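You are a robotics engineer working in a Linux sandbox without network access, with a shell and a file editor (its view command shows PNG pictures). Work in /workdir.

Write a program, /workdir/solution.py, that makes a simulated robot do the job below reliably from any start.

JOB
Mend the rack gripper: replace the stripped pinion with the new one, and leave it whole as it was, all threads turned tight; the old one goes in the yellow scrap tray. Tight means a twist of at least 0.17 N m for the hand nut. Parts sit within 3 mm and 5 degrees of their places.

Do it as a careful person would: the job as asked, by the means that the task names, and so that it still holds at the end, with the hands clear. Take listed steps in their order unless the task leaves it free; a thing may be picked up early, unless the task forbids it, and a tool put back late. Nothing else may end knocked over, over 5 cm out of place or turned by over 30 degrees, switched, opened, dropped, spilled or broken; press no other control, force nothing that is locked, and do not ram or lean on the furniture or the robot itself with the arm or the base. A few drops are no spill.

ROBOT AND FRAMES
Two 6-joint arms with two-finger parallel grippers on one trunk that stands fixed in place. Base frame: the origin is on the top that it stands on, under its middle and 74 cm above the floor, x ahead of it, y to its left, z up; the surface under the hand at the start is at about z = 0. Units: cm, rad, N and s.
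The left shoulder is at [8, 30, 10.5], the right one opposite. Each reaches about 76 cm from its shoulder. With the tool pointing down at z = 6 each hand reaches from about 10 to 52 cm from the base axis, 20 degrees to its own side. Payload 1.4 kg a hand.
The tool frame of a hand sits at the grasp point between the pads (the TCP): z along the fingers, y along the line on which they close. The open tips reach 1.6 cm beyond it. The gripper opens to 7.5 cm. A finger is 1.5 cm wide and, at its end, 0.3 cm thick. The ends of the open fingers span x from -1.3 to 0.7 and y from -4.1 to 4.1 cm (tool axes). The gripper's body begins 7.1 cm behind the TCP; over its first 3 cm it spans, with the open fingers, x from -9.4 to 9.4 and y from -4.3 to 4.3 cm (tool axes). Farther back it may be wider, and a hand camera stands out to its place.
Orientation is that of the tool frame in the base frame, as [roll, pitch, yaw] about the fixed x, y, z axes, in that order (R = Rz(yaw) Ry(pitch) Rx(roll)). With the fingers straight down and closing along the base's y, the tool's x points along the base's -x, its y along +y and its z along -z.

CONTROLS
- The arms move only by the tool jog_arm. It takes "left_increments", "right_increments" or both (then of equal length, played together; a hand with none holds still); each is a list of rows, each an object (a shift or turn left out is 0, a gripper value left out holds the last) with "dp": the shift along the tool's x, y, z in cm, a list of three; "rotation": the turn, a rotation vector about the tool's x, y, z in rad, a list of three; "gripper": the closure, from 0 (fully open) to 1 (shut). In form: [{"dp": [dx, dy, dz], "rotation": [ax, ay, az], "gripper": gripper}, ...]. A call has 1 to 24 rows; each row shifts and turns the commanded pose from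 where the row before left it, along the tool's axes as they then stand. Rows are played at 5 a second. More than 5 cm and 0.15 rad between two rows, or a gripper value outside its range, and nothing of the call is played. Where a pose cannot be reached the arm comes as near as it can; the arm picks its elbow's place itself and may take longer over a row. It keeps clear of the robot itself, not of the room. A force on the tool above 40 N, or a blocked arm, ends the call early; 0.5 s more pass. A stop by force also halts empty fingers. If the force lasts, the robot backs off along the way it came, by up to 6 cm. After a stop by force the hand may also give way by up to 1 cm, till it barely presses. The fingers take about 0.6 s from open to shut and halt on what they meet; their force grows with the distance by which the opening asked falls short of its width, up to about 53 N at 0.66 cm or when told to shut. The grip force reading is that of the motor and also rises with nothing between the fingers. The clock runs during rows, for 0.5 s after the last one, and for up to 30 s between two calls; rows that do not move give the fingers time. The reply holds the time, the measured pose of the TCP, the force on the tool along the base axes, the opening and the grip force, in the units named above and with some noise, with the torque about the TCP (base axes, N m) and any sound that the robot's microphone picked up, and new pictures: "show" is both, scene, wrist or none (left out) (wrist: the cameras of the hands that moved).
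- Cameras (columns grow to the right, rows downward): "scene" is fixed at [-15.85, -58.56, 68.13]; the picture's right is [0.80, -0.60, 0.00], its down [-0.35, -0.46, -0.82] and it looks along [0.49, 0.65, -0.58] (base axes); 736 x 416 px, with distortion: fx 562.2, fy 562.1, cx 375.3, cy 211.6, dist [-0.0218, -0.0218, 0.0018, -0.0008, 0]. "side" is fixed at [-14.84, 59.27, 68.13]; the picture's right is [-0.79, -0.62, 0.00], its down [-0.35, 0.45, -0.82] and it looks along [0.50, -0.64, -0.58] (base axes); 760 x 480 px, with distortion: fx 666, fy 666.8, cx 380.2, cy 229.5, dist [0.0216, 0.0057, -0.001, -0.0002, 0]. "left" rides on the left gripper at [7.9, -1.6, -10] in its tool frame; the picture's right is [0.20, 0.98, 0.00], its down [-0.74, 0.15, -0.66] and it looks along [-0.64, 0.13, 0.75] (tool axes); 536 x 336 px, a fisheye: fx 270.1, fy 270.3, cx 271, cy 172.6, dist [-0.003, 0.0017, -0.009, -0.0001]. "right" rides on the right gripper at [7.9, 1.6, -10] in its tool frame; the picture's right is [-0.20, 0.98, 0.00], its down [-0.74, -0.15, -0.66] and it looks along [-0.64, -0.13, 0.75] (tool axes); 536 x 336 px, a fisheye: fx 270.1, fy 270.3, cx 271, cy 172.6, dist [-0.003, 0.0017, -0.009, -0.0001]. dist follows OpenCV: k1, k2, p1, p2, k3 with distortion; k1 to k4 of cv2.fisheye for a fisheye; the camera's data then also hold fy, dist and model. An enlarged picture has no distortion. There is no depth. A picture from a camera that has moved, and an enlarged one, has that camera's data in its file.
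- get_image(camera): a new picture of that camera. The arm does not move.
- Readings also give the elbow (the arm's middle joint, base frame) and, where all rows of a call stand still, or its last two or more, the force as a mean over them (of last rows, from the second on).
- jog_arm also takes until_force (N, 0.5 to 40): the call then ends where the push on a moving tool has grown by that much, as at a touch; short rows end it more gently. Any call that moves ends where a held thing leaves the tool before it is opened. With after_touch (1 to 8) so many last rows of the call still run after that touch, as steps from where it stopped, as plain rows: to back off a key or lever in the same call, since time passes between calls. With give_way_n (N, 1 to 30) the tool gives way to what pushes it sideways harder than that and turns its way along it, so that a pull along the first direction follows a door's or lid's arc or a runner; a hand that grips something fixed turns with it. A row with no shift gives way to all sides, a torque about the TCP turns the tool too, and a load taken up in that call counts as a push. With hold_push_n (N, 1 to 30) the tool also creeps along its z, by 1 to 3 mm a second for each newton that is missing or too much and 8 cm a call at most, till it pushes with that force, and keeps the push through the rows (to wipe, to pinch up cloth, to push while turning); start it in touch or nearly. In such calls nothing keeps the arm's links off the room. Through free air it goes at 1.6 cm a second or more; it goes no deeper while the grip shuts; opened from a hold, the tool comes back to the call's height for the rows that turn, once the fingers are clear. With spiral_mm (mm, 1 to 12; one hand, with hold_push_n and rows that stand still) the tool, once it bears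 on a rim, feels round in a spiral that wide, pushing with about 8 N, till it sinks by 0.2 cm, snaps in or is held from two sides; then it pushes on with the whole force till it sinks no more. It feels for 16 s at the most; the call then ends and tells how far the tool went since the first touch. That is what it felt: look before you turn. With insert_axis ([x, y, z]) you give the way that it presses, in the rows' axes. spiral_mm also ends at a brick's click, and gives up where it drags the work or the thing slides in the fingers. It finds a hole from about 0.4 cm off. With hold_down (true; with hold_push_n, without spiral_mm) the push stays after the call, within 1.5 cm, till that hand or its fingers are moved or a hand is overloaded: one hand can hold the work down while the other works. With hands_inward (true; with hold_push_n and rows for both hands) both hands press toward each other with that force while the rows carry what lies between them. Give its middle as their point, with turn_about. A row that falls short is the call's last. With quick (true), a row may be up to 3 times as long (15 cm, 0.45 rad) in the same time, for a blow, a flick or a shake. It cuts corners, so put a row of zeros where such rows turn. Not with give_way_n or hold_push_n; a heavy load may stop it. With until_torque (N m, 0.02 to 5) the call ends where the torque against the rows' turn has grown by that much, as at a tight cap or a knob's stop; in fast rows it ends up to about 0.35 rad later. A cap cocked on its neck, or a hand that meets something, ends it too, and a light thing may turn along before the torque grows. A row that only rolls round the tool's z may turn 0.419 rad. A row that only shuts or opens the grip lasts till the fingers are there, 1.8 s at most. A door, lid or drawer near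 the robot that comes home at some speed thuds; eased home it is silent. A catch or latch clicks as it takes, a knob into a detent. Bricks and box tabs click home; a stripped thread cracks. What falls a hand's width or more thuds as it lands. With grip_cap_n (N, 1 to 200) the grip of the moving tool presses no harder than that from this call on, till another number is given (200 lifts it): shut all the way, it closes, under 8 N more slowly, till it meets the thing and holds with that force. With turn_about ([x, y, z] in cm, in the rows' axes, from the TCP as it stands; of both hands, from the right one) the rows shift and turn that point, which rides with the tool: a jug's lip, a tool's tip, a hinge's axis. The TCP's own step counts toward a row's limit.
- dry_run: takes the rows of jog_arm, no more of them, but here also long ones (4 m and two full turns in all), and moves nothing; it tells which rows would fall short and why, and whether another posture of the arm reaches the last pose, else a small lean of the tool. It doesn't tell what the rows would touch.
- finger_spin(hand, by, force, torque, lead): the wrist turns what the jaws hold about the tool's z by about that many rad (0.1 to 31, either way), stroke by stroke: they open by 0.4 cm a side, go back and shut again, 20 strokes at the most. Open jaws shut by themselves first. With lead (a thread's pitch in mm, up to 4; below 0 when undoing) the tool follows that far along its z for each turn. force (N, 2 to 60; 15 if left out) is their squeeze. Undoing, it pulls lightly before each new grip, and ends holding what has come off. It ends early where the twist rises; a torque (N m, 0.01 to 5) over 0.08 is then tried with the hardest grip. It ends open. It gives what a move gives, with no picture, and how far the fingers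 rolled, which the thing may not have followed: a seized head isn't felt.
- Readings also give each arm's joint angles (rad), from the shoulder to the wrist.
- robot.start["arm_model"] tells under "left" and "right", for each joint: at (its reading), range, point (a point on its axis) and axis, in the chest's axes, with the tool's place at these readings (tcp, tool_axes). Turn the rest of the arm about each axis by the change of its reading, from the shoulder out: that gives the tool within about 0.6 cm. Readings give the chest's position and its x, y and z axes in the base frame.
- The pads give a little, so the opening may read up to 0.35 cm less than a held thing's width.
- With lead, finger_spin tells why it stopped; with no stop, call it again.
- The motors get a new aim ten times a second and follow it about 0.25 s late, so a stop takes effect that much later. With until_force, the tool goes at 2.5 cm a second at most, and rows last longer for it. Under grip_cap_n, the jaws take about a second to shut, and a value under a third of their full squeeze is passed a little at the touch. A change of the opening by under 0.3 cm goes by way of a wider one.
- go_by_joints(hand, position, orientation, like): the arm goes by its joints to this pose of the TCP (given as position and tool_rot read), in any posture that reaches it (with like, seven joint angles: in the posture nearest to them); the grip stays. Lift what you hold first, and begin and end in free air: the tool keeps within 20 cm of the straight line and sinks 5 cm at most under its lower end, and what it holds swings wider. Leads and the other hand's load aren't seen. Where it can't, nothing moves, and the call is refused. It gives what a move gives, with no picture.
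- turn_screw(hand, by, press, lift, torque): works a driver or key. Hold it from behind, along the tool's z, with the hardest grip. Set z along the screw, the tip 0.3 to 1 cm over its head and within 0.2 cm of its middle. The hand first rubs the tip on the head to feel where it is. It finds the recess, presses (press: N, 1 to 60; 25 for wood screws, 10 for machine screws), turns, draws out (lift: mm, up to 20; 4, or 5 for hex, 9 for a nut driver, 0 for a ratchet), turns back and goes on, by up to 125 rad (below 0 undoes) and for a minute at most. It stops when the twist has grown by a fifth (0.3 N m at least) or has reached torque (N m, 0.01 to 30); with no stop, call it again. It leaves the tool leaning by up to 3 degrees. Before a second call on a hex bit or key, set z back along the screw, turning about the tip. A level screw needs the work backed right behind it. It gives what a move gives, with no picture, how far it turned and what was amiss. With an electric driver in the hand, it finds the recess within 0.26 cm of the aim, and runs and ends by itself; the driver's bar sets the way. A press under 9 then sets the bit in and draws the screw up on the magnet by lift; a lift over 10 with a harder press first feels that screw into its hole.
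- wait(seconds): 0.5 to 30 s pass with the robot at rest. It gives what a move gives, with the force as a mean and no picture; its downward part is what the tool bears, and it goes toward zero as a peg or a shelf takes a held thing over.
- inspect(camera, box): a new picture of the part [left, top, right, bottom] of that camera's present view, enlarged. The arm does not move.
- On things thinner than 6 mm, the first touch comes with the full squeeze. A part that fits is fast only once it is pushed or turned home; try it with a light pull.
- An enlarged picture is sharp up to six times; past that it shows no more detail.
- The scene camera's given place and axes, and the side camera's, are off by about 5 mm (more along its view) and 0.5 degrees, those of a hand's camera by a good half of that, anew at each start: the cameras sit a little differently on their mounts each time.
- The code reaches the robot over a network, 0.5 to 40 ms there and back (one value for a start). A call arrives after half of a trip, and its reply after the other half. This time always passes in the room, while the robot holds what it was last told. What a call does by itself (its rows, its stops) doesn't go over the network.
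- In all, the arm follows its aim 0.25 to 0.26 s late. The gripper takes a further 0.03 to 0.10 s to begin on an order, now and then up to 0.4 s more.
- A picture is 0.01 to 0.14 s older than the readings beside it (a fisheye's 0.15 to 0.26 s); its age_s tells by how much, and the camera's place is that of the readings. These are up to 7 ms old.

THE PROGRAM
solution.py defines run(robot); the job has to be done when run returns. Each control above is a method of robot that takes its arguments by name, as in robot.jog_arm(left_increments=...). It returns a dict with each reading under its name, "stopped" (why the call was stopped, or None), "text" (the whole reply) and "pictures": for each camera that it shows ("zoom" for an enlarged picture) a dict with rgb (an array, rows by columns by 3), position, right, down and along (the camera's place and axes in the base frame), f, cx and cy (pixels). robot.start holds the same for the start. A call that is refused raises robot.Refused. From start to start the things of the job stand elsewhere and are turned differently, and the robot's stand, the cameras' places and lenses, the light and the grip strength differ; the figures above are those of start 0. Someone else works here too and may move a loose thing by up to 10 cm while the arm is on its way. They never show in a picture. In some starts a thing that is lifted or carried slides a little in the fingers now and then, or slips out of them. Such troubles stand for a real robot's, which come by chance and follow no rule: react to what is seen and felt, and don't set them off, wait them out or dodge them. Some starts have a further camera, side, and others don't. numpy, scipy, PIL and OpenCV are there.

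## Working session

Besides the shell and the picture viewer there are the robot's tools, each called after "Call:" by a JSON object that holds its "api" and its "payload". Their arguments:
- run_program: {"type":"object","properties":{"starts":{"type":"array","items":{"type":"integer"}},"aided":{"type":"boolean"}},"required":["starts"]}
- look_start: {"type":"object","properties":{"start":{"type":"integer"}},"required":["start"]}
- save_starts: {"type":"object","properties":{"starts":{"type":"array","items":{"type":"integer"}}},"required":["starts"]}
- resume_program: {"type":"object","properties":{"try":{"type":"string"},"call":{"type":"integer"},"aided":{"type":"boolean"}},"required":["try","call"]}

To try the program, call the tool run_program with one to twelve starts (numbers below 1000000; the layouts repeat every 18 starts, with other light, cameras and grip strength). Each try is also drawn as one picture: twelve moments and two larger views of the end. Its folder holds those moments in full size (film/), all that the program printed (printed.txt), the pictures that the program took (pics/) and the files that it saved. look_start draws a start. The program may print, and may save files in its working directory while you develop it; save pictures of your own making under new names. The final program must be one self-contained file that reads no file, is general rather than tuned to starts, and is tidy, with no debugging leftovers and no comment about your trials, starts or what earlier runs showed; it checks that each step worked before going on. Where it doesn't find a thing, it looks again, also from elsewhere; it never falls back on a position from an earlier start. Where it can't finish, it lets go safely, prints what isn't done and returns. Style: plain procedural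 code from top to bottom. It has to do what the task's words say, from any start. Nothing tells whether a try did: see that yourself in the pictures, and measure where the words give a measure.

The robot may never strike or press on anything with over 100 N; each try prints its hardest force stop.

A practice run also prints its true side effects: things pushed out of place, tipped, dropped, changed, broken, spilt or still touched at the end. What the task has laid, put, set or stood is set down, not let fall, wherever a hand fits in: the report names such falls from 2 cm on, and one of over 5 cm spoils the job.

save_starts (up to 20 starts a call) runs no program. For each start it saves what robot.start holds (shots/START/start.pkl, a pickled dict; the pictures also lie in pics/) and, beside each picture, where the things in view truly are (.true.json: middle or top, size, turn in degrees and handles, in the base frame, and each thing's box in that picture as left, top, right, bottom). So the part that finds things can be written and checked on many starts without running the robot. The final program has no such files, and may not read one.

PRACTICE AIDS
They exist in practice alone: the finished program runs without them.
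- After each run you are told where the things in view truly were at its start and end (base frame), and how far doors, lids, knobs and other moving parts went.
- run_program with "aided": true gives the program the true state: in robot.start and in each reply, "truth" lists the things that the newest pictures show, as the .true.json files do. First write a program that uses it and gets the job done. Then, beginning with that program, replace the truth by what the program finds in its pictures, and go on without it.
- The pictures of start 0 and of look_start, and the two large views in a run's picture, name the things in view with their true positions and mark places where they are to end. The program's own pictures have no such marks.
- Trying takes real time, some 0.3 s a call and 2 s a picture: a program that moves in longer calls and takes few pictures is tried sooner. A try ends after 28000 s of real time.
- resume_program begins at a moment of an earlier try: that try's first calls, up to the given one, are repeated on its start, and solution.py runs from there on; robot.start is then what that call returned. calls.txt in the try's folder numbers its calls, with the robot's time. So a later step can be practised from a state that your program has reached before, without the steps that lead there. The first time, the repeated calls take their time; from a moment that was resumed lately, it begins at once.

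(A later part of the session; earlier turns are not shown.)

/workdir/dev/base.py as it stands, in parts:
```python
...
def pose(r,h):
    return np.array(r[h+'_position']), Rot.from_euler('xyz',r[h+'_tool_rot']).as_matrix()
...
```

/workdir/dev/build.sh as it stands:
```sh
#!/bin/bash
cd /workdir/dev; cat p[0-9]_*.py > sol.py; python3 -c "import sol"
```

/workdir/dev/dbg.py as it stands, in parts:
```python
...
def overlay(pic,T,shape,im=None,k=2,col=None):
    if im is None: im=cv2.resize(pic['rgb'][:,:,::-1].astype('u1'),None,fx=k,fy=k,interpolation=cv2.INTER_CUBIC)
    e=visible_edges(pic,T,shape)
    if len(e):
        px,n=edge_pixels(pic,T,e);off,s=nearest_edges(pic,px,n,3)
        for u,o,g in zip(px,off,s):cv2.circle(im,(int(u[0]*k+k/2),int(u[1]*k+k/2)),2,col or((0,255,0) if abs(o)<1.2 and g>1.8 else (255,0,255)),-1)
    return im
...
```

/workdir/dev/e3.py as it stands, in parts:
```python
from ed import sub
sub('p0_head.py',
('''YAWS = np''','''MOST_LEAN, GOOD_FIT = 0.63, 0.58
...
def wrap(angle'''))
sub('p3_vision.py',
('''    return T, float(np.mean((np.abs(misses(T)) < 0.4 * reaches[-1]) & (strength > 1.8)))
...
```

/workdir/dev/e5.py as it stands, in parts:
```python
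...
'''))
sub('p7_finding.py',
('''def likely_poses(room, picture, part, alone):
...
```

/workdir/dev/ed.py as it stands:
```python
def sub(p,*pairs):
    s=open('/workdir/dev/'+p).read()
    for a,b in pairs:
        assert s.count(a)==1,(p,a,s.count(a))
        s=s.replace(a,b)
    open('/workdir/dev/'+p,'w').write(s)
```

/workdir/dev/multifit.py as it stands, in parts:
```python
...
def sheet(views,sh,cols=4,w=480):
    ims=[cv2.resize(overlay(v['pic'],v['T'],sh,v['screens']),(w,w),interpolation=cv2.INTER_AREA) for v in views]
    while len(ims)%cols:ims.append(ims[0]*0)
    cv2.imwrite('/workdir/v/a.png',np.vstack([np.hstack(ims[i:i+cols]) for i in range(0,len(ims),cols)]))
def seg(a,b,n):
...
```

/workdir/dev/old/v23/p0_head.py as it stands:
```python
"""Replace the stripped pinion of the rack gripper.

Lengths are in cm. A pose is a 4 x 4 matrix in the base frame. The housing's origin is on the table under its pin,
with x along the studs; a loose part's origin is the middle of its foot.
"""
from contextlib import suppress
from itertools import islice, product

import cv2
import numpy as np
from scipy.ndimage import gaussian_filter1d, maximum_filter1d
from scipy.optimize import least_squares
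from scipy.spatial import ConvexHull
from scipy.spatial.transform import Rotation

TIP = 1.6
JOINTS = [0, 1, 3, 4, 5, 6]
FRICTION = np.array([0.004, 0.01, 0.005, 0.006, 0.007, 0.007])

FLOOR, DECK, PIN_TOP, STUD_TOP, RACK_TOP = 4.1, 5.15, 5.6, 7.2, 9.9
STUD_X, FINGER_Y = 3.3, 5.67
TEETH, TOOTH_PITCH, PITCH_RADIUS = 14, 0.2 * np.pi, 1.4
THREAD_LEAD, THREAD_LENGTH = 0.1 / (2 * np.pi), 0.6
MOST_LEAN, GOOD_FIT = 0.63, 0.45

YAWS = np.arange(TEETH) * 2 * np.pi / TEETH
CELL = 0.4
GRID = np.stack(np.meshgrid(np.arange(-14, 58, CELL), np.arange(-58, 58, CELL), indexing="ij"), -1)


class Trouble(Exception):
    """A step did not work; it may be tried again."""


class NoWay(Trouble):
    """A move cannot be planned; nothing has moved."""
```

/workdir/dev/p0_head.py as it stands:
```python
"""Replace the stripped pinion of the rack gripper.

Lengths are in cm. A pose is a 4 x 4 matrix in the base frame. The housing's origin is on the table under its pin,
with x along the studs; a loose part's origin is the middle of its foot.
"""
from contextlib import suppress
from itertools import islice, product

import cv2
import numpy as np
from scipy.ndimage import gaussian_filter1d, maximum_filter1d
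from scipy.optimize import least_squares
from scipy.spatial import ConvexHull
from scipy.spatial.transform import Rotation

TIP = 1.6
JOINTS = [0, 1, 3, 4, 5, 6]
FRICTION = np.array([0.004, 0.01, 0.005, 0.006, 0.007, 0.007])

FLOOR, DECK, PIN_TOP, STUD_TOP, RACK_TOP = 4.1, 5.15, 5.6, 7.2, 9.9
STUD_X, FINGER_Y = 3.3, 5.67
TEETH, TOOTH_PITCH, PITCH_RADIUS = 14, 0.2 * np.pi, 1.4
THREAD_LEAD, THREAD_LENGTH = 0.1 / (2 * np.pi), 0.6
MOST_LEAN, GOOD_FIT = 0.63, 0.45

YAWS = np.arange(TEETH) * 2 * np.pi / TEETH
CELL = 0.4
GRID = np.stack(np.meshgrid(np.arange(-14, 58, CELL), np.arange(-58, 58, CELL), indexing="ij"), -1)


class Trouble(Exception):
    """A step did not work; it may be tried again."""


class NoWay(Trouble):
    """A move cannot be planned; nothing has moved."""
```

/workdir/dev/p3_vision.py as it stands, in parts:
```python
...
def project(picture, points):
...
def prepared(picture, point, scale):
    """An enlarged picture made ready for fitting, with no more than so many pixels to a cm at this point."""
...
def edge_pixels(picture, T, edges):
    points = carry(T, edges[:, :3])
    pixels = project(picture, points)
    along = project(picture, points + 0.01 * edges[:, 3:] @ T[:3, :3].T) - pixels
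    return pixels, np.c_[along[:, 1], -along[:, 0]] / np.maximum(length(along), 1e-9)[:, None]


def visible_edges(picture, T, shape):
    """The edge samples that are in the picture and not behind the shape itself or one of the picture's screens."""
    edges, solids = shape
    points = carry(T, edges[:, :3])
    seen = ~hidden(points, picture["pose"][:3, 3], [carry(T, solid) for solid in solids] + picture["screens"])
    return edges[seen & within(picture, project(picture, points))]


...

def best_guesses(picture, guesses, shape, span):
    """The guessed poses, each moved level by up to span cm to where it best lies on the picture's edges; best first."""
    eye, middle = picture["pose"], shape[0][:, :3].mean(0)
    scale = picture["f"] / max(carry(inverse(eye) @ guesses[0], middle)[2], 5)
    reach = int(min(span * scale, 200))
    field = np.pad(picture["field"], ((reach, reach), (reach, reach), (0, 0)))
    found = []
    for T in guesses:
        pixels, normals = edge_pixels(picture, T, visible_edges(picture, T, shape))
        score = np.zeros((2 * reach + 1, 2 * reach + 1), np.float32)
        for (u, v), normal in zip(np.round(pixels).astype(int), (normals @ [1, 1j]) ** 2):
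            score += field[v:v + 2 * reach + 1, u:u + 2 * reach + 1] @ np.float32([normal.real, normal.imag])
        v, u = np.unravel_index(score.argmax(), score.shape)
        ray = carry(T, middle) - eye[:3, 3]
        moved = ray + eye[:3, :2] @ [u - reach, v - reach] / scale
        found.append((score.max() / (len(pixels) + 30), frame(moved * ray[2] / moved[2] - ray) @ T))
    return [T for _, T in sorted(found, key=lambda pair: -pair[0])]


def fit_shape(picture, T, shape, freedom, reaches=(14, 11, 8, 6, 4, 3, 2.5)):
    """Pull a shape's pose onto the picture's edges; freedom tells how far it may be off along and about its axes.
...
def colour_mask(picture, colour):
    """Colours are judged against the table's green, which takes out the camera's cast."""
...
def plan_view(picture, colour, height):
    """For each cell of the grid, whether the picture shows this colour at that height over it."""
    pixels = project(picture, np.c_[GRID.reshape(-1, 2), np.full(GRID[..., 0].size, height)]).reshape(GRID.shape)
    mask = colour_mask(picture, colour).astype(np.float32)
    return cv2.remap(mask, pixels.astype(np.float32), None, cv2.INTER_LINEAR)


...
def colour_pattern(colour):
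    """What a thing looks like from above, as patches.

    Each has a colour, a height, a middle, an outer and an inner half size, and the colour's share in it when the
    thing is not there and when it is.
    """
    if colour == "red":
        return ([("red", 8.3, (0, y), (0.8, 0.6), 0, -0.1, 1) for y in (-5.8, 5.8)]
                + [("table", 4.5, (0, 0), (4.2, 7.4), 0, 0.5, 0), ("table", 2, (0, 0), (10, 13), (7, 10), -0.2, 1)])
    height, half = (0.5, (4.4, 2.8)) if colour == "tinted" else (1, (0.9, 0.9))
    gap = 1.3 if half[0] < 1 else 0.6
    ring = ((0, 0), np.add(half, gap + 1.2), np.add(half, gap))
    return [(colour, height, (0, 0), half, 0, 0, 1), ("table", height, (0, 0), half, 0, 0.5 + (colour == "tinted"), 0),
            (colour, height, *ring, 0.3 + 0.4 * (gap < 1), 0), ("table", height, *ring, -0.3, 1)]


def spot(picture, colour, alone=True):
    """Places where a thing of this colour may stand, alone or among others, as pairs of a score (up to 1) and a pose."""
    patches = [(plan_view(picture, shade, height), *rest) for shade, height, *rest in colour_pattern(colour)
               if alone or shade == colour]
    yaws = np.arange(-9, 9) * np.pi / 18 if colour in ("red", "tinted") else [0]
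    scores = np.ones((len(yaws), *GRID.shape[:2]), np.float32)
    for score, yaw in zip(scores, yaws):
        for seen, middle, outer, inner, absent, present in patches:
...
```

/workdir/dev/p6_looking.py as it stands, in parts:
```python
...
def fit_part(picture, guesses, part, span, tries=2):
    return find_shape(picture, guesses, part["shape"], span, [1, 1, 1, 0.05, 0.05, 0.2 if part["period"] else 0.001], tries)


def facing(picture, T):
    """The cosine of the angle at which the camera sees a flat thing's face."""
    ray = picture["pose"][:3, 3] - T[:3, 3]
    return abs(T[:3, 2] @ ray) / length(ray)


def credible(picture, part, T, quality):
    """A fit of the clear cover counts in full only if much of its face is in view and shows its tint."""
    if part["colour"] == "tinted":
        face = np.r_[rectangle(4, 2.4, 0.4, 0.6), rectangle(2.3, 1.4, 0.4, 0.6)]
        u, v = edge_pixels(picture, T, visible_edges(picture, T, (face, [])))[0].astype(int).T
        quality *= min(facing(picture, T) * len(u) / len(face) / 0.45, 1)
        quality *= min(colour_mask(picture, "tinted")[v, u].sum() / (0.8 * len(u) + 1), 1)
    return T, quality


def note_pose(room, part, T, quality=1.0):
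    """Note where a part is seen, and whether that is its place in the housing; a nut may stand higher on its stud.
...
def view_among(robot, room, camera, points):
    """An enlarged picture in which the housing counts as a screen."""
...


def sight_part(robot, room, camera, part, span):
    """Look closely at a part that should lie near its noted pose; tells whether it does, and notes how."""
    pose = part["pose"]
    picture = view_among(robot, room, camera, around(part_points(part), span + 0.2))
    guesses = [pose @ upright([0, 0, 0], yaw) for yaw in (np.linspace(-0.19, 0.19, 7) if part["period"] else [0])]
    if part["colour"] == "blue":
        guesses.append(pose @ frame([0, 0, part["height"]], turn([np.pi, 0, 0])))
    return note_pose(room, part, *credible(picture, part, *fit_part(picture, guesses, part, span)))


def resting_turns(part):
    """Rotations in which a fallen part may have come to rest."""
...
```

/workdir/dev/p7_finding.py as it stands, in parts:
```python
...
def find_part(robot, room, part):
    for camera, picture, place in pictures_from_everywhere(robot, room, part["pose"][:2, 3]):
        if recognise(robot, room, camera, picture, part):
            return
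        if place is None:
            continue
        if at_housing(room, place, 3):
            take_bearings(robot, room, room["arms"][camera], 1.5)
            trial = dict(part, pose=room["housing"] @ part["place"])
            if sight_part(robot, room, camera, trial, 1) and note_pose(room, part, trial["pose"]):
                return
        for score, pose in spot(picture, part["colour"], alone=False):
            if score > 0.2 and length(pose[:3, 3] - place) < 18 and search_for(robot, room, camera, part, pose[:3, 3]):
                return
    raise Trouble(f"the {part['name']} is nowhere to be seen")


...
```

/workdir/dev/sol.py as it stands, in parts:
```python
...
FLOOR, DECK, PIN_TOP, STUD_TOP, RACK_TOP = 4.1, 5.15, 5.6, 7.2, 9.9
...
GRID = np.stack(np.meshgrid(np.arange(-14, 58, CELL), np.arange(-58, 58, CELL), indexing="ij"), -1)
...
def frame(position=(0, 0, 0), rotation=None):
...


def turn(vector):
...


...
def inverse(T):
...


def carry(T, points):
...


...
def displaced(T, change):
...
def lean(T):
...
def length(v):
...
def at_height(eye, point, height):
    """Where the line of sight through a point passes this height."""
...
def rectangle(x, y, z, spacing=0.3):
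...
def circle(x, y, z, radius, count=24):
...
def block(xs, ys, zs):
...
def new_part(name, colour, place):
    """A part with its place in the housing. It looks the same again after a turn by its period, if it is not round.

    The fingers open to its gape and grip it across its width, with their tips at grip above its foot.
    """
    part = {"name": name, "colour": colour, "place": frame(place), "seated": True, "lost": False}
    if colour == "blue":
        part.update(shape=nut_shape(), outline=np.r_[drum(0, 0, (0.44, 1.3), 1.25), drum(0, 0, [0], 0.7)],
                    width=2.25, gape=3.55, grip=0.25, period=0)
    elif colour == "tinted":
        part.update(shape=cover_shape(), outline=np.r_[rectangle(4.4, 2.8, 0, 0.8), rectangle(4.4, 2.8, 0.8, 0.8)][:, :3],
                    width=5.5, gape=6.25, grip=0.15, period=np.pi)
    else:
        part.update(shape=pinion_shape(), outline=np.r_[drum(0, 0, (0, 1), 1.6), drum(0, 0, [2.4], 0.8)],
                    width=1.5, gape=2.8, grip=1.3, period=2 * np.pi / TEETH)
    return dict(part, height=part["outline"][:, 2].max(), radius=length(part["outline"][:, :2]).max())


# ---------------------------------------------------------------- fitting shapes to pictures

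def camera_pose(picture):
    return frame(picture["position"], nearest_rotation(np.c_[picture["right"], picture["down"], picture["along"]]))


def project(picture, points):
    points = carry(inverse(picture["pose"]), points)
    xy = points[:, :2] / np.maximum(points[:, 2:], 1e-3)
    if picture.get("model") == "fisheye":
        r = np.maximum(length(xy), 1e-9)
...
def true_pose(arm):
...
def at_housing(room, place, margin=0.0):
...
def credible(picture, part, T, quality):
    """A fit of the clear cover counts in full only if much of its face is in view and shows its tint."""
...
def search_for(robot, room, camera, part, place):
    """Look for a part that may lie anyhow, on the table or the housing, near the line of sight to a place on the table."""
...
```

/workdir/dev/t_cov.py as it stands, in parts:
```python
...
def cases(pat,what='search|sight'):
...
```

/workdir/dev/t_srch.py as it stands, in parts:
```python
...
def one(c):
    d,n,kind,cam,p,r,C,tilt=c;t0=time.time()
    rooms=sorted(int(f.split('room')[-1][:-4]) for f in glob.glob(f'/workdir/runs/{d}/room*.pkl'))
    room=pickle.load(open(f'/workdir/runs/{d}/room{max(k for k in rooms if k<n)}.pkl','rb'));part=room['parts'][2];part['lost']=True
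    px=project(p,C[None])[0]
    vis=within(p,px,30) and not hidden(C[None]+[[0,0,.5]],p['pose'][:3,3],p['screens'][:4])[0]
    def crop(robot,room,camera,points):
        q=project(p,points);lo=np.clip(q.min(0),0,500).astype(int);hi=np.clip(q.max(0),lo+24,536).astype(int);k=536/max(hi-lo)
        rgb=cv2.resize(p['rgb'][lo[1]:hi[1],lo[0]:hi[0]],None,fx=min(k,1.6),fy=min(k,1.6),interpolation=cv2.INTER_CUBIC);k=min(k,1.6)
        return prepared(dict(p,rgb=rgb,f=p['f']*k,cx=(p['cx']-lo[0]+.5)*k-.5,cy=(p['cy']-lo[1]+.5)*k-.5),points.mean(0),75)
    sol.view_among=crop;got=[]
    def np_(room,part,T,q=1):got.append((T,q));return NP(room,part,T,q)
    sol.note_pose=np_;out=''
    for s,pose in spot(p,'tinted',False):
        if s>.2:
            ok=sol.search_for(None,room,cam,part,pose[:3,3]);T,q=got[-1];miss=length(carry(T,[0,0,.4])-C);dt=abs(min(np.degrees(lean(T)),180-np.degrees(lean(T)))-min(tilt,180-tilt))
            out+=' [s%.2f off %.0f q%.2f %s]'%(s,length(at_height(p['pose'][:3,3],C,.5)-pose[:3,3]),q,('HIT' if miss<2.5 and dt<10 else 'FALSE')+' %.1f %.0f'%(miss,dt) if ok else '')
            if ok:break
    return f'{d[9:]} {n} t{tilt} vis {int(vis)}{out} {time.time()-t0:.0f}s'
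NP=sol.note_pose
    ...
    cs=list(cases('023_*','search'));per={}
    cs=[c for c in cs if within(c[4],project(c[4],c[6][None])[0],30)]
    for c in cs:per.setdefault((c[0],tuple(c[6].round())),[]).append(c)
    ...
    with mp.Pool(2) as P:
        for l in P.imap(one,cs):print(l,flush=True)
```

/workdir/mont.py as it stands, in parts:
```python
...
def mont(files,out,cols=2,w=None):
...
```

```bash
cd /workdir/dev; diff -q old/v23/p6_looking.py p6_looking.py; grep -n "def credible\|def search_for\|def facing" p6_looking.py; sed -n '/^def search_for/,/^def check_hold/p' p6_looking.py; pgrep -fa t_srch | head -3
```

```text
Files old/v23/p6_looking.py and p6_looking.py differ
138:def facing(picture, T):
144:def credible(picture, part, T, quality):
203:def search_for(robot, room, camera, part, place):
def search_for(robot, room, camera, part, place):
    """Look for a part that may lie anyhow, on the table or the housing, near the line of sight to a place on the table."""
    place, span = place + [0, 0, 1], max(1.2, 0.6 * part["radius"])
    reach = span + part["radius"]
    picture = view_among(robot, room, camera, place + block((-reach, reach), (-reach, reach), (-1, 1)))
    eye, guesses = picture["pose"][:3, 3], []
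    for R in resting_turns(part):
        points = part["outline"] @ R.T
        for level in (0, FLOOR, DECK, 6.2, STUD_TOP):
            middle = at_height(eye, place, level + points[:, 2].mean() - points[:, 2].min())
            T = frame(middle - points.mean(0), R)
            if (level == 0 or at_housing(room, middle, span)) and (part["colour"] != "tinted" or facing(picture, T) > 0.45):
                guesses.append(T)
    coarse = prepared(picture, place, 40 / part["radius"])
    starts = best_guesses(dict(coarse, screens=[]), guesses, (part["shape"][0][::3], part["shape"][1]), span)
    freedom = [1, 1, 1, 0.15, 0.15, 0.2 if part["period"] else 0.001]
    starts = sorted(starts[:400], key=lambda T: -credible(coarse, part, T, 1)[1] )[:40]
    fits = [credible(coarse, part, *fit_shape(coarse, T, part["shape"], freedom, (6, 5, 4, 3, 2.5))) for T in starts]
    fits = [credible(picture, part, *fit_part(picture, [T], part, 0.2)) for T, _ in sorted(fits, key=lambda fit: -fit[1])[:6]]
    return note_pose(room, part, *max(fits, key=lambda fit: fit[1]))


def check_hold(robot, room, arm):
```

```bash
cd /workdir/dev; cat > /tmp/e.py <<'E'
import sys; sys.path.insert(0,'/workdir/dev')
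from ed import sub
sub('p3_vision.py',('''    height, half = (0.5, (4.4, 2.8)) if colour == "tinted" else (1, (0.9, 0.9))
    gap = 1.3 if half[0] < 1 else 0.6
    ring = ((0, 0), np.add(half, gap + 1.2), np.add(half, gap))
    return [(colour, height, (0, 0), half, 0, 0, 1), ("table", height, (0, 0), half, 0, 0.5 + (colour == "tinted"), 0),
            (colour, height, *ring, 0.3 + 0.4 * (gap < 1), 0), ("table", height, *ring, -0.3, 1)]


def spot(picture, colour, alone=True):
    """Places where a thing of this colour may stand, alone or among others, as pairs of a score (up to 1) and a pose."""
    patches = [(plan_view(picture, shade, height), *rest) for shade, height, *rest in colour_pattern(colour)
               if alone or shade == colour]
    yaws = np.arange(-9, 9) * np.pi / 18 if colour in ("red", "tinted") else [0]
    scores = np.ones((len(yaws), *GRID.shape[:2]), np.float32)
''','''    if colour == "tinted":
        face, ring = (0.5, (0, 0), (4.4, 2.8), 0), (0.5, (0, 0), (6.2, 4.6), (5, 3.4))
        return [(colour, *face, 0, 1), (colour, *ring, 3, 0), ("table", *ring, -0.3, 1)]
    face, ring = (1, (0, 0), (0.9, 0.9), 0), (1, (0, 0), (3.4, 3.4), (2.2, 2.2))
    return [(colour, *face, 0, 1), ("table", *face, 0.5, 0), (colour, *ring, 0.3, 0), ("table", *ring, -0.3, 1)]


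def spot(picture, colour, near=None):
    """Places where a thing of this colour may be, as pairs of a score (up to 1) and a pose.

    It has to stand alone on the table, unless it is sought near a given place.
    """
    patches = [(plan_view(picture, shade, height), *rest) for shade, height, *rest in colour_pattern(colour)
               if near is None or shade == colour]
    yaws = np.arange(-9, 9) * np.pi / 18 if colour in ("red", "tinted") else [0]
    scores = np.ones((len(yaws), *GRID.shape[:2]), np.float32)
    if near is not None:
        scores *= length(GRID - near[:2]) < 18
'''))
sub('p7_finding.py',('''        for score, pose in spot(picture, part["colour"], alone=False):
            if score > 0.2 and length(pose[:3, 3] - place) < 18 and search_for(robot, room, camera, part, pose[:3, 3]):
                return
''','''        for score, pose in spot(picture, part["colour"], place):
            if score > 0.2 and search_for(robot, room, camera, part, pose[:3, 3]):
                return
'''))
s=open('/workdir/dev/t_srch.py').read().replace("spot(p,'tinted',False)","spot(p,'tinted',C)");open('/workdir/dev/t_srch.py','w').write(s)
E
python3 /tmp/e.py; bash build.sh
cat > t_stage.py <<'E'
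"""True poses for hard cases, by fitting from the known centre and tilt."""
from t_cov import *
sys.path.insert(0,'/workdir')
from mont import mont
import multiprocessing as mp
want={('023_start0',137),('023_start0',130),('023_start17',130),('023_start17',149),('023_start17',413),('023_start7',460),('023_start7',487),('023_start3',135),('023_start3',153),('023_start11',135),('023_start11',165),('023_start7',323)}
def one(c):
    d,n,kind,cam,p,r,C,tilt=c;part=new_part('cover','tinted',(0,0,0));t=np.radians(min(tilt,180-tilt))
    q=project(p,C+block((-8,8),(-8,8),[0]));lo=np.clip(q.min(0),0,500).astype(int);hi=np.clip(q.max(0),lo+24,536).astype(int);k=1.6
    p=prepared(dict(p,rgb=cv2.resize(p['rgb'][lo[1]:hi[1],lo[0]:hi[0]],None,fx=k,fy=k,interpolation=cv2.INTER_CUBIC),f=p['f']*k,cx=(p['cx']-lo[0]+.5)*k-.5,cy=(p['cy']-lo[1]+.5)*k-.5),C,75)
    g=[frame(C,turn(t*w)@turn([0,0,y]))@frame([0,0,-.4]) for w in circle(0,0,0,1,16)[:,:3] for y in np.arange(36)*np.pi/36]
    co=prepared(p,C,16);st=best_guesses(co,g,part['shape'],1.2)[:150];st=sorted(st,key=lambda T:-credible(co,part,T,1)[1])[:25]
    fits=[fit_shape(p,T,part['shape'],[1,1,1,.05,.05,.2],(8,6,4,3,2.5)) for T in st];T,q=max(fits,key=lambda f:credible(p,part,*f)[1])
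    im=overlay(p,T,part['shape'],k=2);im=cv2.resize(im,(420,420));cv2.putText(im,f'{d[9:]} {n} q{q:.2f} c{credible(p,part,T,q)[1]:.2f}',(3,15),0,.55,(0,255,255),2)
    return im
with mp.Pool(2) as P:ims=P.map(one,[c for c in cases('023_*','search') if c[:2] in want])
mont(ims,'/workdir/v/a.png',4)
E
OMP_NUM_THREADS=1 OPENBLAS_NUM_THREADS=1 timeout 570 python3 t_stage.py
```

```text
(no output)
```

View /workdir/v/a.png

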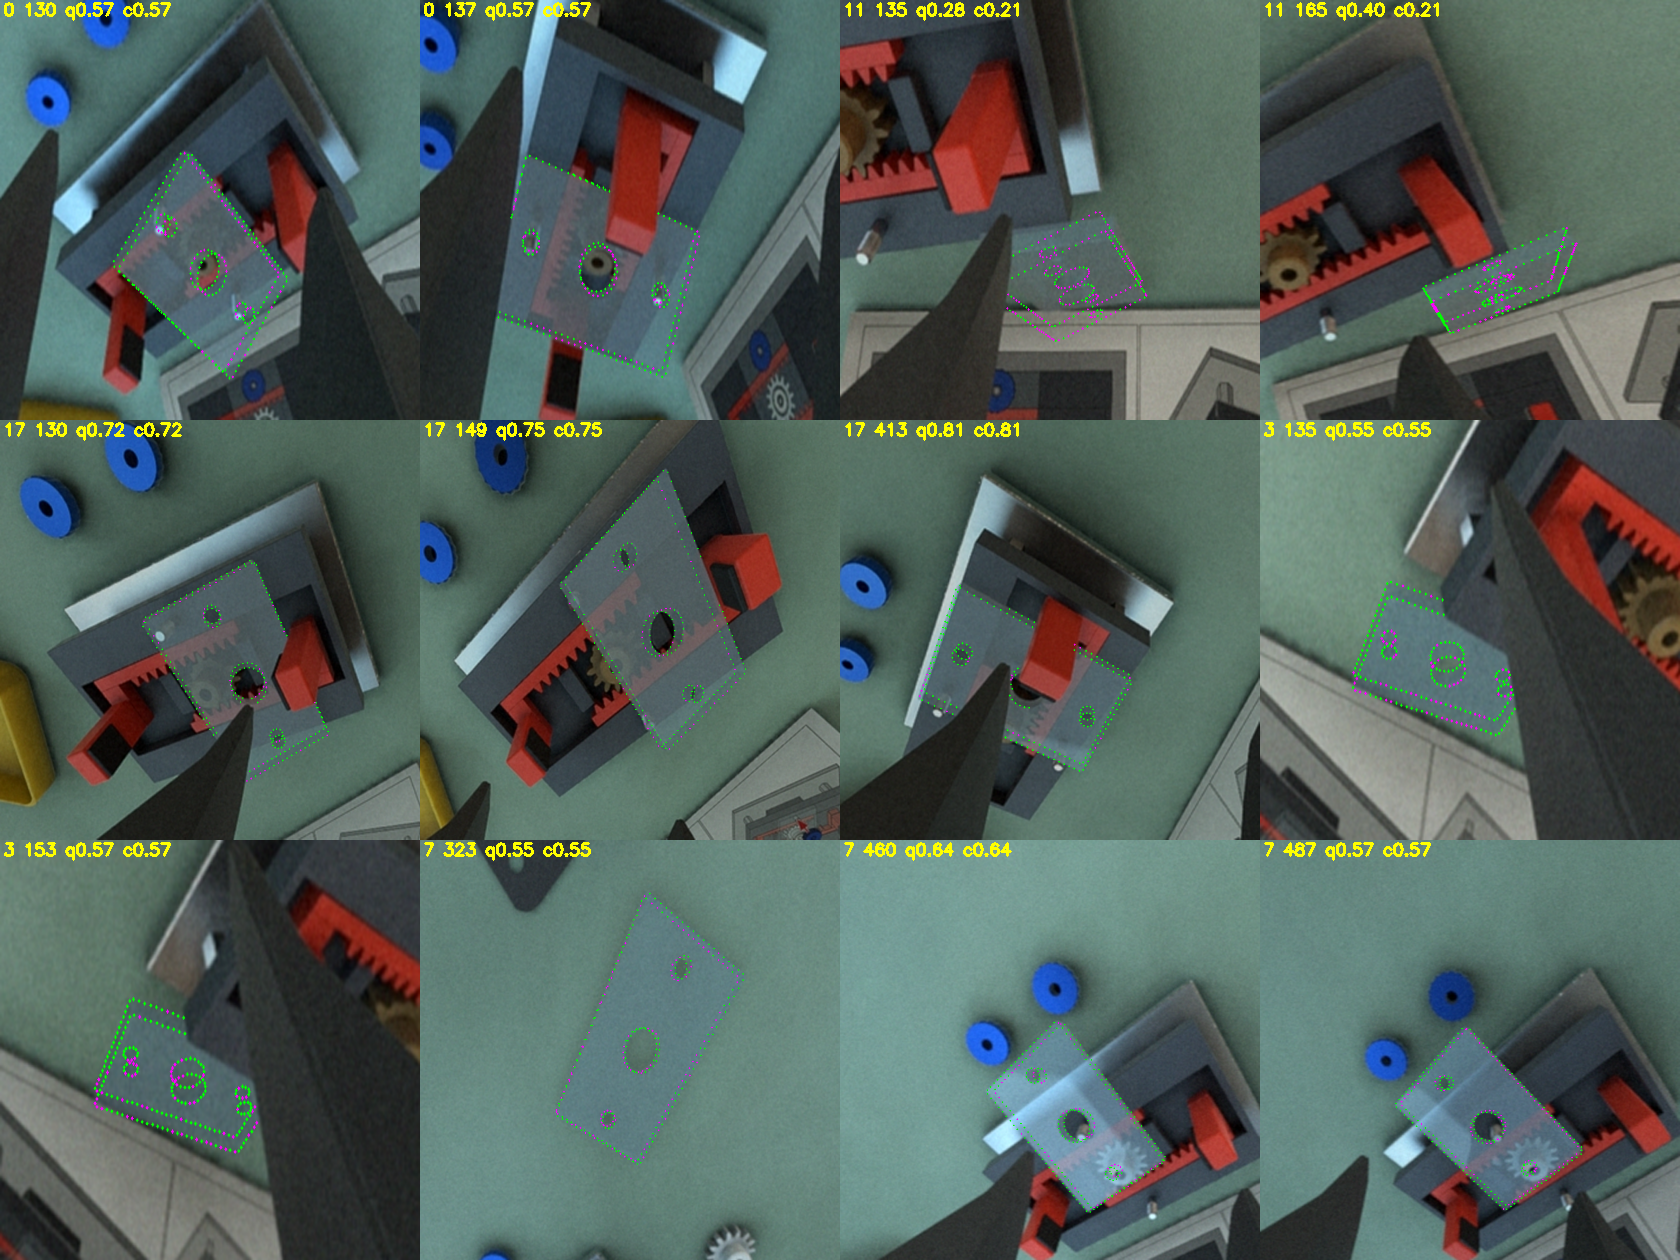

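```bash
cd /workdir/dev; cat > /tmp/e.py <<'E'
import sys; sys.path.insert(0,'/workdir/dev')
from ed import sub
sub('p3_vision.py',('''def best_guesses(picture, guesses, shape, span):
    """The guessed poses, each moved level by up to span cm to where it best lies on the picture's edges; best first."""
''','''def best_guesses(picture, guesses, shape, span, face=None):
    """The guessed poses, each moved level by up to span cm to where it best lies on the picture's edges; best first.

    The points of a face should lie on the cover's tint, unless something hides them.
    """
'''),
('''    found = []
    for T in guesses:
''','''    if face is not None:
        untinted = np.pad(~colour_mask(picture, "tinted"), reach, constant_values=True).astype(np.float32)
    found = []
    for T in guesses:
'''),
('''        v, u = np.unravel_index(score.argmax(), score.shape)
''','''        for u, v in [] if face is None else edge_pixels(picture, T, visible_edges(picture, T, (face, [])))[0].astype(int):
            score -= WF * untinted[v:v + 2 * reach + 1, u:u + 2 * reach + 1]
        v, u = np.unravel_index(score.argmax(), score.shape)
'''))
sub('p6_looking.py',('''    starts = best_guesses(dict(coarse, screens=[]), guesses, (part["shape"][0][::3], part["shape"][1]), span)
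''','''    face = np.r_[rectangle(4, 2.4, 0.4, 1), rectangle(2.3, 1.4, 0.4, 1.2)]
    starts = best_guesses(dict(coarse, screens=[]), guesses, (part["shape"][0][::3], part["shape"][1]), span, face)
'''),('''    starts = sorted(starts[:400], key=lambda T: -credible(coarse, part, T, 1)[1] )[:40]
''','''    starts = starts[:40]
'''))
sub('p0_head.py',('CELL = 0.4\n','CELL = 0.4\nimport os; WF=float(os.environ.get("WF",1))\n'))
E
python3 /tmp/e.py; bash build.sh; export OMP_NUM_THREADS=1 OPENBLAS_NUM_THREADS=1; WF=1.5 timeout 570 python3 t_srch.py 3 | sed 's/ vis / v/; s/ off / o/g'
```

```text
0 130 t39 v1 [s0.86 o5 q0.45 HIT 0.8 2] 9s
0 137 t39 v1 [s0.89 o4 q0.43 ] [s0.85 o4 q0.48 FALSE 0.9 17] 15s
0 142 t39 v0 [s0.85 o5 q0.35 ] [s0.71 o8 q0.34 ] [s0.51 o6 q0.31 ] [s0.42 o14 q0.36 ] 30s
1 236 t167 v1 [s0.93 o1 q0.85 HIT 0.6 1] 5s
1 242 t167 v1 [s0.95 o1 q0.94 HIT 0.6 0] 3s
1 250 t167 v0 [s0.67 o1 q0.80 HIT 0.6 1] 5s
11 135 t39 v1 [s0.74 o2 q0.28 ] [s0.71 o15 q0.33 ] [s0.50 o12 q0.34 ] [s0.46 o15 q0.17 ] 37s
11 165 t39 v1 [s0.67 o18 q0.39 ] [s0.58 o2 q0.23 ] [s0.46 o14 q0.14 ] [s0.31 o14 q0.26 ] 35s
11 182 t39 v1 [s0.58 o19 q0.26 ] [s0.46 o14 q0.21 ] [s0.43 o12 q0.21 ] [s0.37 o3 q0.13 ] 36s
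17 130 t23 v1 [s0.85 o5 q0.76 HIT 1.0 3] 10s
17 135 t23 v1 [s0.89 o5 q0.43 ] [s0.73 o16 q0.45 ] [s0.65 o8 q0.39 ] [s0.57 o8 q0.31 ] 34s
17 149 t23 v1 [s0.84 o1 q0.53 FALSE 0.9 16] 10s
17 400 t15 v1 [s0.83 o6 q0.78 HIT 0.9 1] 7s
17 408 t15 v1 [s0.83 o1 q0.59 HIT 1.0 0] 10s
17 413 t15 v1 [s0.80 o3 q0.71 HIT 0.9 0] 10s
3 135 t8 v1 [s0.89 o1 q0.38 ] [s0.44 o11 q0.21 ] [s0.42 o16 q0.15 ] [s0.36 o18 q0.25 ] 35s
3 140 t8 v0 [s0.33 o4 q0.26 ] 7s
3 153 t8 v1 [s0.83 o1 q0.37 ] [s0.25 o8 q0.26 ] [s0.24 o5 q0.27 ] 25s
5 229 t11 v1 [s0.92 o1 q0.69 HIT 0.5 1] 8s
7 131 t180 v1 [s0.89 o1 q0.64 HIT 0.4 2] 5s
7 155 t180 v1 [s0.67 o1 q0.63 HIT 0.2 0] 5s
7 169 t180 v1 [s0.71 o15 q0.34 ] [s0.60 o1 q0.81 HIT 0.3 2] 13s
7 323 t180 v1 [s0.90 o1 q0.47 HIT 0.4 6] 8s
7 336 t180 v1 [s0.90 o1 q0.54 HIT 0.3 8] 6s
7 460 t161 v1 [s0.81 o1 q0.44 ] [s0.74 o6 q0.39 ] [s0.70 o6 q0.42 ] [s0.44 o10 q0.30 ] 42s
7 467 t161 v1 [s0.80 o2 q0.19 ] [s0.55 o11 q0.20 ] [s0.53 o9 q0.12 ] [s0.51 o8 q0.14 ] 35s
7 487 t161 v1 [s0.81 o1 q0.49 HIT 0.9 0] 11s
```

```bash
cd /workdir/dev; python3 - <<'E'
import re
s=open('p6_looking.py').read()
a=s.index('    coarse = prepared(picture, place, 40 / part["radius"])');b=s.index('def check_hold')
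s=s[:a]+'''    T, quality = best_fit(picture, guesses, part, span)
    for _ in range(3):
        if not 0.25 < quality < 0.75:
            break
        ray = T[:3, 3] - eye
        guesses = [displaced(T, np.r_[stretch * ray, tip]) for stretch in (-0.05, 0, 0.05)
                   for tip in block(*[np.linspace(-0.4, 0.4, 7)] * 2, (-0.15, 0, 0.15))]
        fit = best_fit(picture, guesses, part, span / 2)
        if fit[1] < quality + 0.02:
            break
        T, quality = fit
    return note_pose(room, part, T, quality)


'''+s[b:]
s=s.replace('def search_for(','''def best_fit(picture, guesses, part, span):
    """The best fit of a part from many rough guesses, and its quality."""
    coarse = prepared(picture, guesses[0][:3, 3], SC / part["radius"])
    face = np.r_[rectangle(4, 2.4, 0.4, 1), rectangle(2.3, 1.4, 0.4, 1.2)] if WF else None
    starts = best_guesses(dict(coarse, screens=[]), guesses, (part["shape"][0][::3], part["shape"][1]), span, face)
    starts = sorted(starts[:400], key=lambda T: -round(credible(coarse, part, T, 1)[1], 1))[:30]
    freedom = [1, 1, 1, 0.15, 0.15, 0.2 if part["period"] else 0.001]
    middle = prepared(picture, guesses[0][:3, 3], SM / part["radius"])
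    fits = [credible(middle, part, *fit_shape(middle, T, part["shape"], freedom, (8, 6, 5, 4, 3, 2.5))) for T in starts]
    fits = [credible(picture, part, *fit_shape(picture, T, part["shape"], freedom, (8, 6, 4, 3, 2.5))) for T, _ in sorted(fits, key=lambda fit: -fit[1])[:8]]
    return max(fits, key=lambda fit: fit[1])


def search_for(''')
open('p6_looking.py','w').write(s)
s=open('p0_head.py').read().replace('WF=float(os.environ.get("WF",1))','WF=float(os.environ.get("WF",0));SC=float(os.environ.get("SC",40));SM=float(os.environ.get("SM",40))');open('p0_head.py','w').write(s)
s=open('t_srch.py').read()
s=s.replace("for s,pose in spot(p,'tinted',C):","for s,pose in [x for x in spot(p,'tinted',C) if length(at_height(p['pose'][:3,3],C,.5)-x[1][:3,3])<7][:1]:")
s=s.replace("""out+=' [s%.2f off %.0f q%.2f %s]'%(s,length(at_height(p['pose'][:3,3],C,.5)-pose[:3,3]),q,('HIT' if miss<2.5 and dt<10 else 'FALSE')+' %.1f %.0f'%(miss,dt) if ok else '')""","""out+=' %.2f%s'%(q,('+' if miss<2.5 and dt<10 else 'F') if ok else '-')""")
s=s.replace("return f'{d[9:]} {n} t{tilt} vis {int(vis)}{out} {time.time()-t0:.0f}s'","return f'{d[9:]}/{n}{out}'")
s=s.replace("        for l in P.imap(one,cs):print(l,flush=True)","        t0=time.time();L=P.map(one,cs,1);t=', '.join(L);print(t);print('hits',t.count('+'),'false',t.count('F'),'of',len(L),'%.0fs each'%((time.time()-t0)*2/len(L)))")
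s=s.replace("    cs=[c for c in cs if within","    cs=[c for c in cs if c[0] not in('023_start11','023_start1') and within")
open('t_srch.py','w').write(s)
E
bash build.sh; export OMP_NUM_THREADS=1 OPENBLAS_NUM_THREADS=1; for e in "WF=0" "WF=1.5" "WF=0 SM=70"; do echo $e; env $e python3 t_srch.py 4; done
```

```text
WF=0
0/130 0.44-, 0/137 0.43-, 0/142 0.32-, 0/152 0.12-, 17/130 0.76+, 17/135 0.39-, 17/149 0.48F, 17/155 0.69+, 17/400 0.77+, 17/408 0.59+, 17/413 0.54F, 17/419 0.54F, 3/135 0.39-, 3/140 0.25-, 3/153 0.38-, 3/162 0.27-, 5/229 0.68+, 7/131 0.63+, 7/155 0.63+, 7/169 0.81+, 7/175 0.61+, 7/323 0.43-, 7/336 0.54+, 7/460 0.43-, 7/467 0.21-, 7/487 0.46+, 7/504 0.60+
hits 12 false 3 of 27 10s each
WF=1.5
0/130 0.58+, 0/137 0.43-, 0/142 0.32-, 0/152 0.15-, 17/130 0.74+, 17/135 0.37-, 17/149 0.48F, 17/155 0.69+, 17/400 0.77+, 17/408 0.59+, 17/413 0.52F, 17/419 0.54F, 3/135 0.35-, 3/140 0.27-, 3/153 0.36-, 3/162 0.28-, 5/229 0.68+, 7/131 0.63+, 7/155 0.63+, 7/169 0.81+, 7/175 0.61+, 7/323 0.43-, 7/336 0.54+, 7/460 0.44-, 7/467 0.22-, 7/487 0.45+, 7/504 0.60+
hits 13 false 3 of 27 11s each
WF=0 SM=70
0/130 0.58+, 0/137 0.25-, 0/142 0.34-, 0/152 0.12-, 17/130 0.75+, 17/135 0.67F, 17/149 0.74+, 17/155 0.69+, 17/400 0.77+, 17/408 0.59+, 17/413 0.35-, 17/419 0.52F, 3/135 0.38-, 3/140 0.25-, 3/153 0.38-, 3/162 0.19-, 5/229 0.68+, 7/131 0.63+, 7/155 0.62+, 7/169 0.81+, 7/175 0.61+, 7/323 0.57+, 7/336 0.58+, 7/460 0.43-, 7/467 0.24-, 7/487 0.49+, 7/504 0.60+
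hits 15 false 2 of 27 10s each
```

```bash
cd /workdir/dev; cat > t_see.py <<'E'
import t_srch
from t_srch import *
sys.path.insert(0,'/workdir')
from mont import mont
want={('023_start0',137),('023_start17',135),('023_start17',413),('023_start17',419),('023_start7',460),('023_start7',467),('023_start3',135),('023_start3',153)}
BF=sol.best_fit
def two(c):
    got=[]
    def bf(p,g,part,span):
        r=BF(p,g,part,span);got.append((p,r,part));return r
    sol.best_fit=bf;txt=one(c);p,r,part=max(got,key=lambda g:g[1][1])
    im=overlay(p,r[0],part['shape'],k=2);im=cv2.resize(im,(400,400));cv2.putText(im,txt+' z%.1f t%.0f'%(r[0][2,3],np.degrees(lean(r[0]))),(3,15),0,.55,(0,255,255),2);return im
with mp.Pool(2) as P:ims=P.map(two,[c for c in cases('023_*','search') if c[:2] in want],1)
mont(ims,'/workdir/v/a.png',4)
E
export OMP_NUM_THREADS=1 OPENBLAS_NUM_THREADS=1; SM=70 python3 t_see.py
```

```text
(no output)
```

View /workdir/v/a.png

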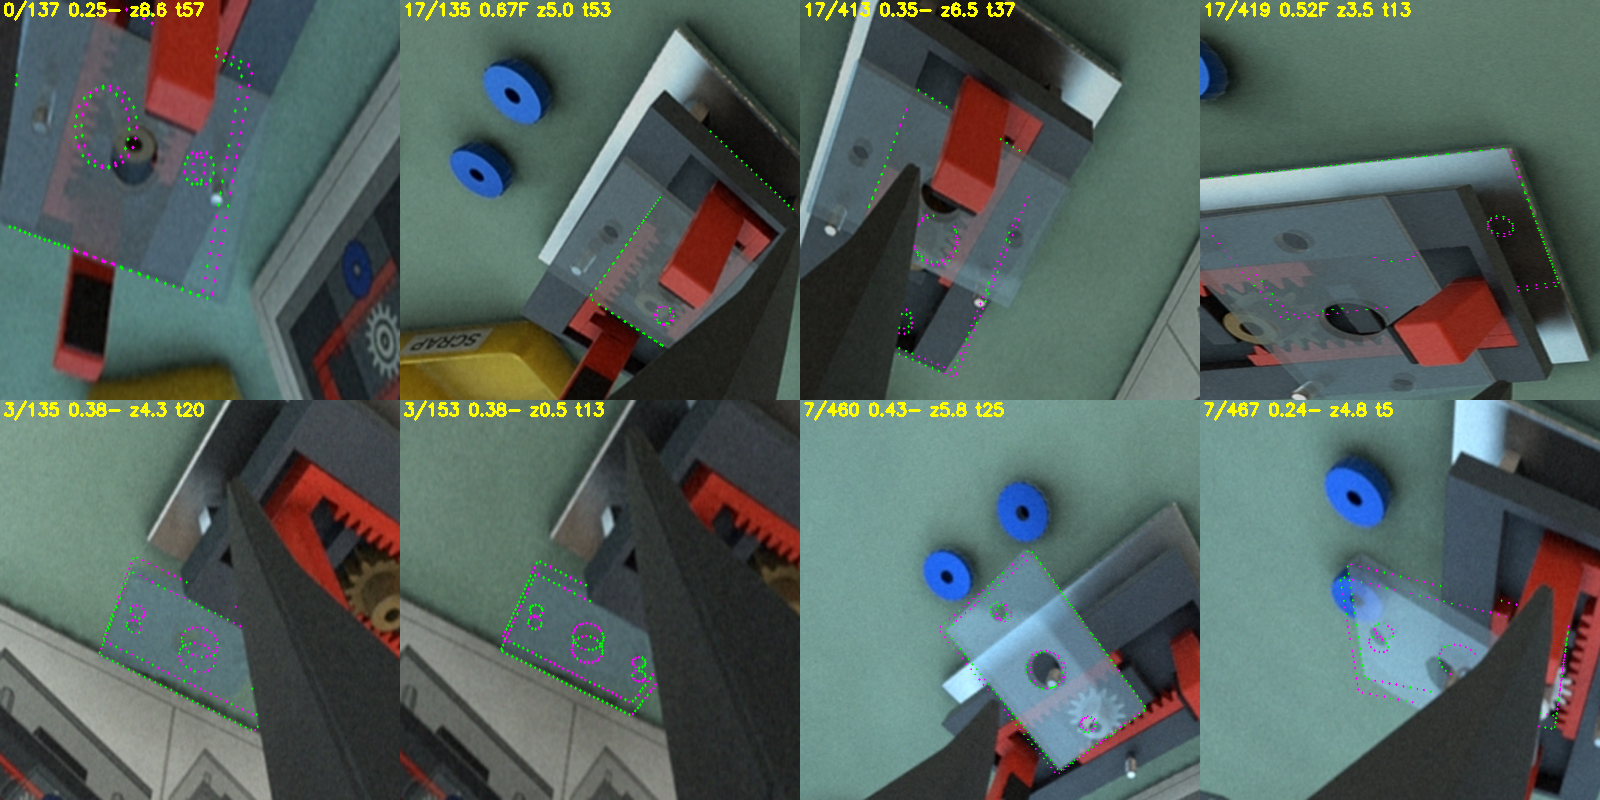

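```bash
cd /workdir/dev; cp old/v23/p3_vision.py /tmp/p3_old.py; python3 - <<'E'
import sys; sys.path.insert(0,'/workdir/dev')
from ed import sub
s=open('p6_looking.py').read()
a=s.index('def best_fit(');b=s.index('def check_hold')
s=s[:a]+'''def best_fit(room, picture, guesses, part, span):
    """The best fit of a part from many rough guesses, and its quality."""
    coarse = prepared(picture, guesses[0][:3, 3], 24 / span)
    face = np.r_[rectangle(4, 2.4, 0.4, 1), rectangle(2.3, 1.4, 0.4, 1.2)] if WF else None
    starts = best_guesses(dict(coarse, screens=picture["screens"][:int(SC)]), guesses, (part["shape"][0][::3], part["shape"][1]), span, face)
    starts = sorted(starts[:400], key=lambda T: -round(credible(room, coarse, part, T, 1)[1], 1))[:30]
    freedom = [1, 1, 1, 0.15, 0.15, 0.2 if part["period"] else 0.001]
    for sharper, count in ((prepared(picture, guesses[0][:3, 3], SM / part["radius"]), 8), (picture, 1)):
        fits = [fit_shape(sharper, T, part["shape"], freedom, (8, 6, 5, 4, 3, 2.5)) for T in starts]
        fits = sorted((credible(room, sharper, part, *fit) for fit in fits), key=lambda fit: -fit[1])
        starts = [T for T, _ in fits[:count]]
    return fits[0]


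def search_for(robot, room, camera, part, place):
    """Look for a part that may lie anyhow, on the table or the housing, near the line of sight to a place on the table."""
    eye, span = camera_place(room, camera), max(1.2, 0.7 * part["radius"])
    place = at_height(eye, place + [0, 0, 1], 6 if at_housing(room, at_height(eye, place, 6), span) else 1)
    reach = span + part["radius"]
    picture = view_among(robot, room, camera, place + block((-reach, reach), (-reach, reach), (-1, 1)))
    guesses = []
    for R in resting_turns(part):
        points = part["outline"] @ R.T
        for level in (0, FLOOR, DECK, 6.2, STUD_TOP):
            middle = at_height(eye, place, level + points[:, 2].mean() - points[:, 2].min())
            T = frame(middle - points.mean(0), R)
            if (level == 0 or at_housing(room, middle, span)) and (part["colour"] != "tinted" or facing(picture, T) > 0.45):
                guesses.append(T)
    T, quality = best_fit(room, picture, guesses, part, span)
    for _ in range(3):
        if not 0.25 < quality < 0.75:
            break
        ray = T[:3, 3] - eye
        guesses = [displaced(T, np.r_[stretch * ray, tip]) for stretch in (-0.1, -0.04, 0, 0.04, 0.1)
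                   for tip in block(*[np.linspace(-0.3, 0.3, 5)] * 2, (-0.1, 0, 0.1))]
        fit = best_fit(room, picture, guesses, part, span / 3)
        if fit[1] < quality + 0.02:
            break
        T, quality = fit
    return note_pose(room, part, T, quality)


def camera_place(room, camera):
    return (true_pose(room["arms"][camera]) @ room["arms"][camera]["mount"])[:3, 3]


'''+s[b:]
open('p6_looking.py','w').write(s)
sub('p6_looking.py',('def credible(picture, part, T, quality):','def credible(room, picture, part, T, quality):'),
('''only if much of its face is in view and shows its tint."""''','''only if much of its face is in view, tinted and outside the housing."""'''),
('''(0.8 * len(u) + 1), 1)
''','''(0.8 * len(u) + 1), 1)
        quality *= (np.abs(carry(inverse(room["housing"]) @ T, face[:, :3])) > [4, 7.2, DECK - 0.6]).any(1).mean() ** 3
'''),('*credible(picture, part, *fit_part(picture, guesses, part, span))','*credible(room, picture, part, *fit_part(picture, guesses, part, span))'))
s=open('t_srch.py').read().replace("sol.view_among=crop;","sol.view_among=crop;sol.camera_place=lambda *a:p['pose'][:3,3];");open('t_srch.py','w').write(s)
E
bash build.sh; export OMP_NUM_THREADS=1 OPENBLAS_NUM_THREADS=1; for e in "WF=0 SM=70 SC=0" "WF=1.5 SM=70 SC=0" "WF=0 SM=110 SC=4"; do echo $e; env $e python3 t_srch.py 4; done
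```

```text
WF=0 SM=70 SC=0
0/130 0.59+, 0/137 0.44-, 0/142 0.36-, 0/152 0.10-, 17/130 0.76+, 17/135 0.65+, 17/149 0.76+, 17/155 0.69+, 17/400 0.78+, 17/408 0.62+, 17/413 0.22-, 17/419 0.46F, 3/135 0.39-, 3/140 0.17-, 3/153 0.60+, 3/162 0.21-, 5/229 0.68+, 7/131 0.62+, 7/155 0.64+, 7/169 0.83+, 7/175 0.61+, 7/323 0.60+, 7/336 0.60+, 7/460 0.47+, 7/467 0.46+, 7/487 0.51+, 7/504 0.62+
hits 19 false 1 of 27 16s each
WF=1.5 SM=70 SC=0
0/130 0.59+, 0/137 0.38-, 0/142 0.33-, 0/152 0.11-, 17/130 0.76+, 17/135 0.65+, 17/149 0.76+, 17/155 0.68+, 17/400 0.78+, 17/408 0.62+, 17/413 0.77+, 17/419 0.78+, 3/135 0.38-, 3/140 0.30-, 3/153 0.40-, 3/162 0.29-, 5/229 0.68+, 7/131 0.62+, 7/155 0.64+, 7/169 0.83+, 7/175 0.61+, 7/323 0.60+, 7/336 0.58+, 7/460 0.47+, 7/467 0.21-, 7/487 0.51+, 7/504 0.62+
hits 19 false 0 of 27 16s each
WF=0 SM=110 SC=4
Still running in the background as job /tmp/bash_jobs.1000/76ca490bfdab (pid 8614).
```

```bash
sleep 150; cat /tmp/bash_jobs.1000/76ca490bfdab/stdout | tail -3
```

```text
WF=0 SM=110 SC=4
0/130 0.59+, 0/137 0.44-, 0/142 0.29-, 0/152 0.12-, 17/130 0.77+, 17/135 0.65+, 17/149 0.76+, 17/155 0.69+, 17/400 0.78+, 17/408 0.63+, 17/413 0.79+, 17/419 0.34-, 3/135 0.41-, 3/140 0.24-, 3/153 0.60+, 3/162 0.17-, 5/229 0.68+, 7/131 0.62+, 7/155 0.64+, 7/169 0.83+, 7/175 0.61+, 7/323 0.60+, 7/336 0.60+, 7/460 0.67+, 7/467 0.22-, 7/487 0.54+, 7/504 0.62+
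hits 19 false 0 of 27 18s each
```

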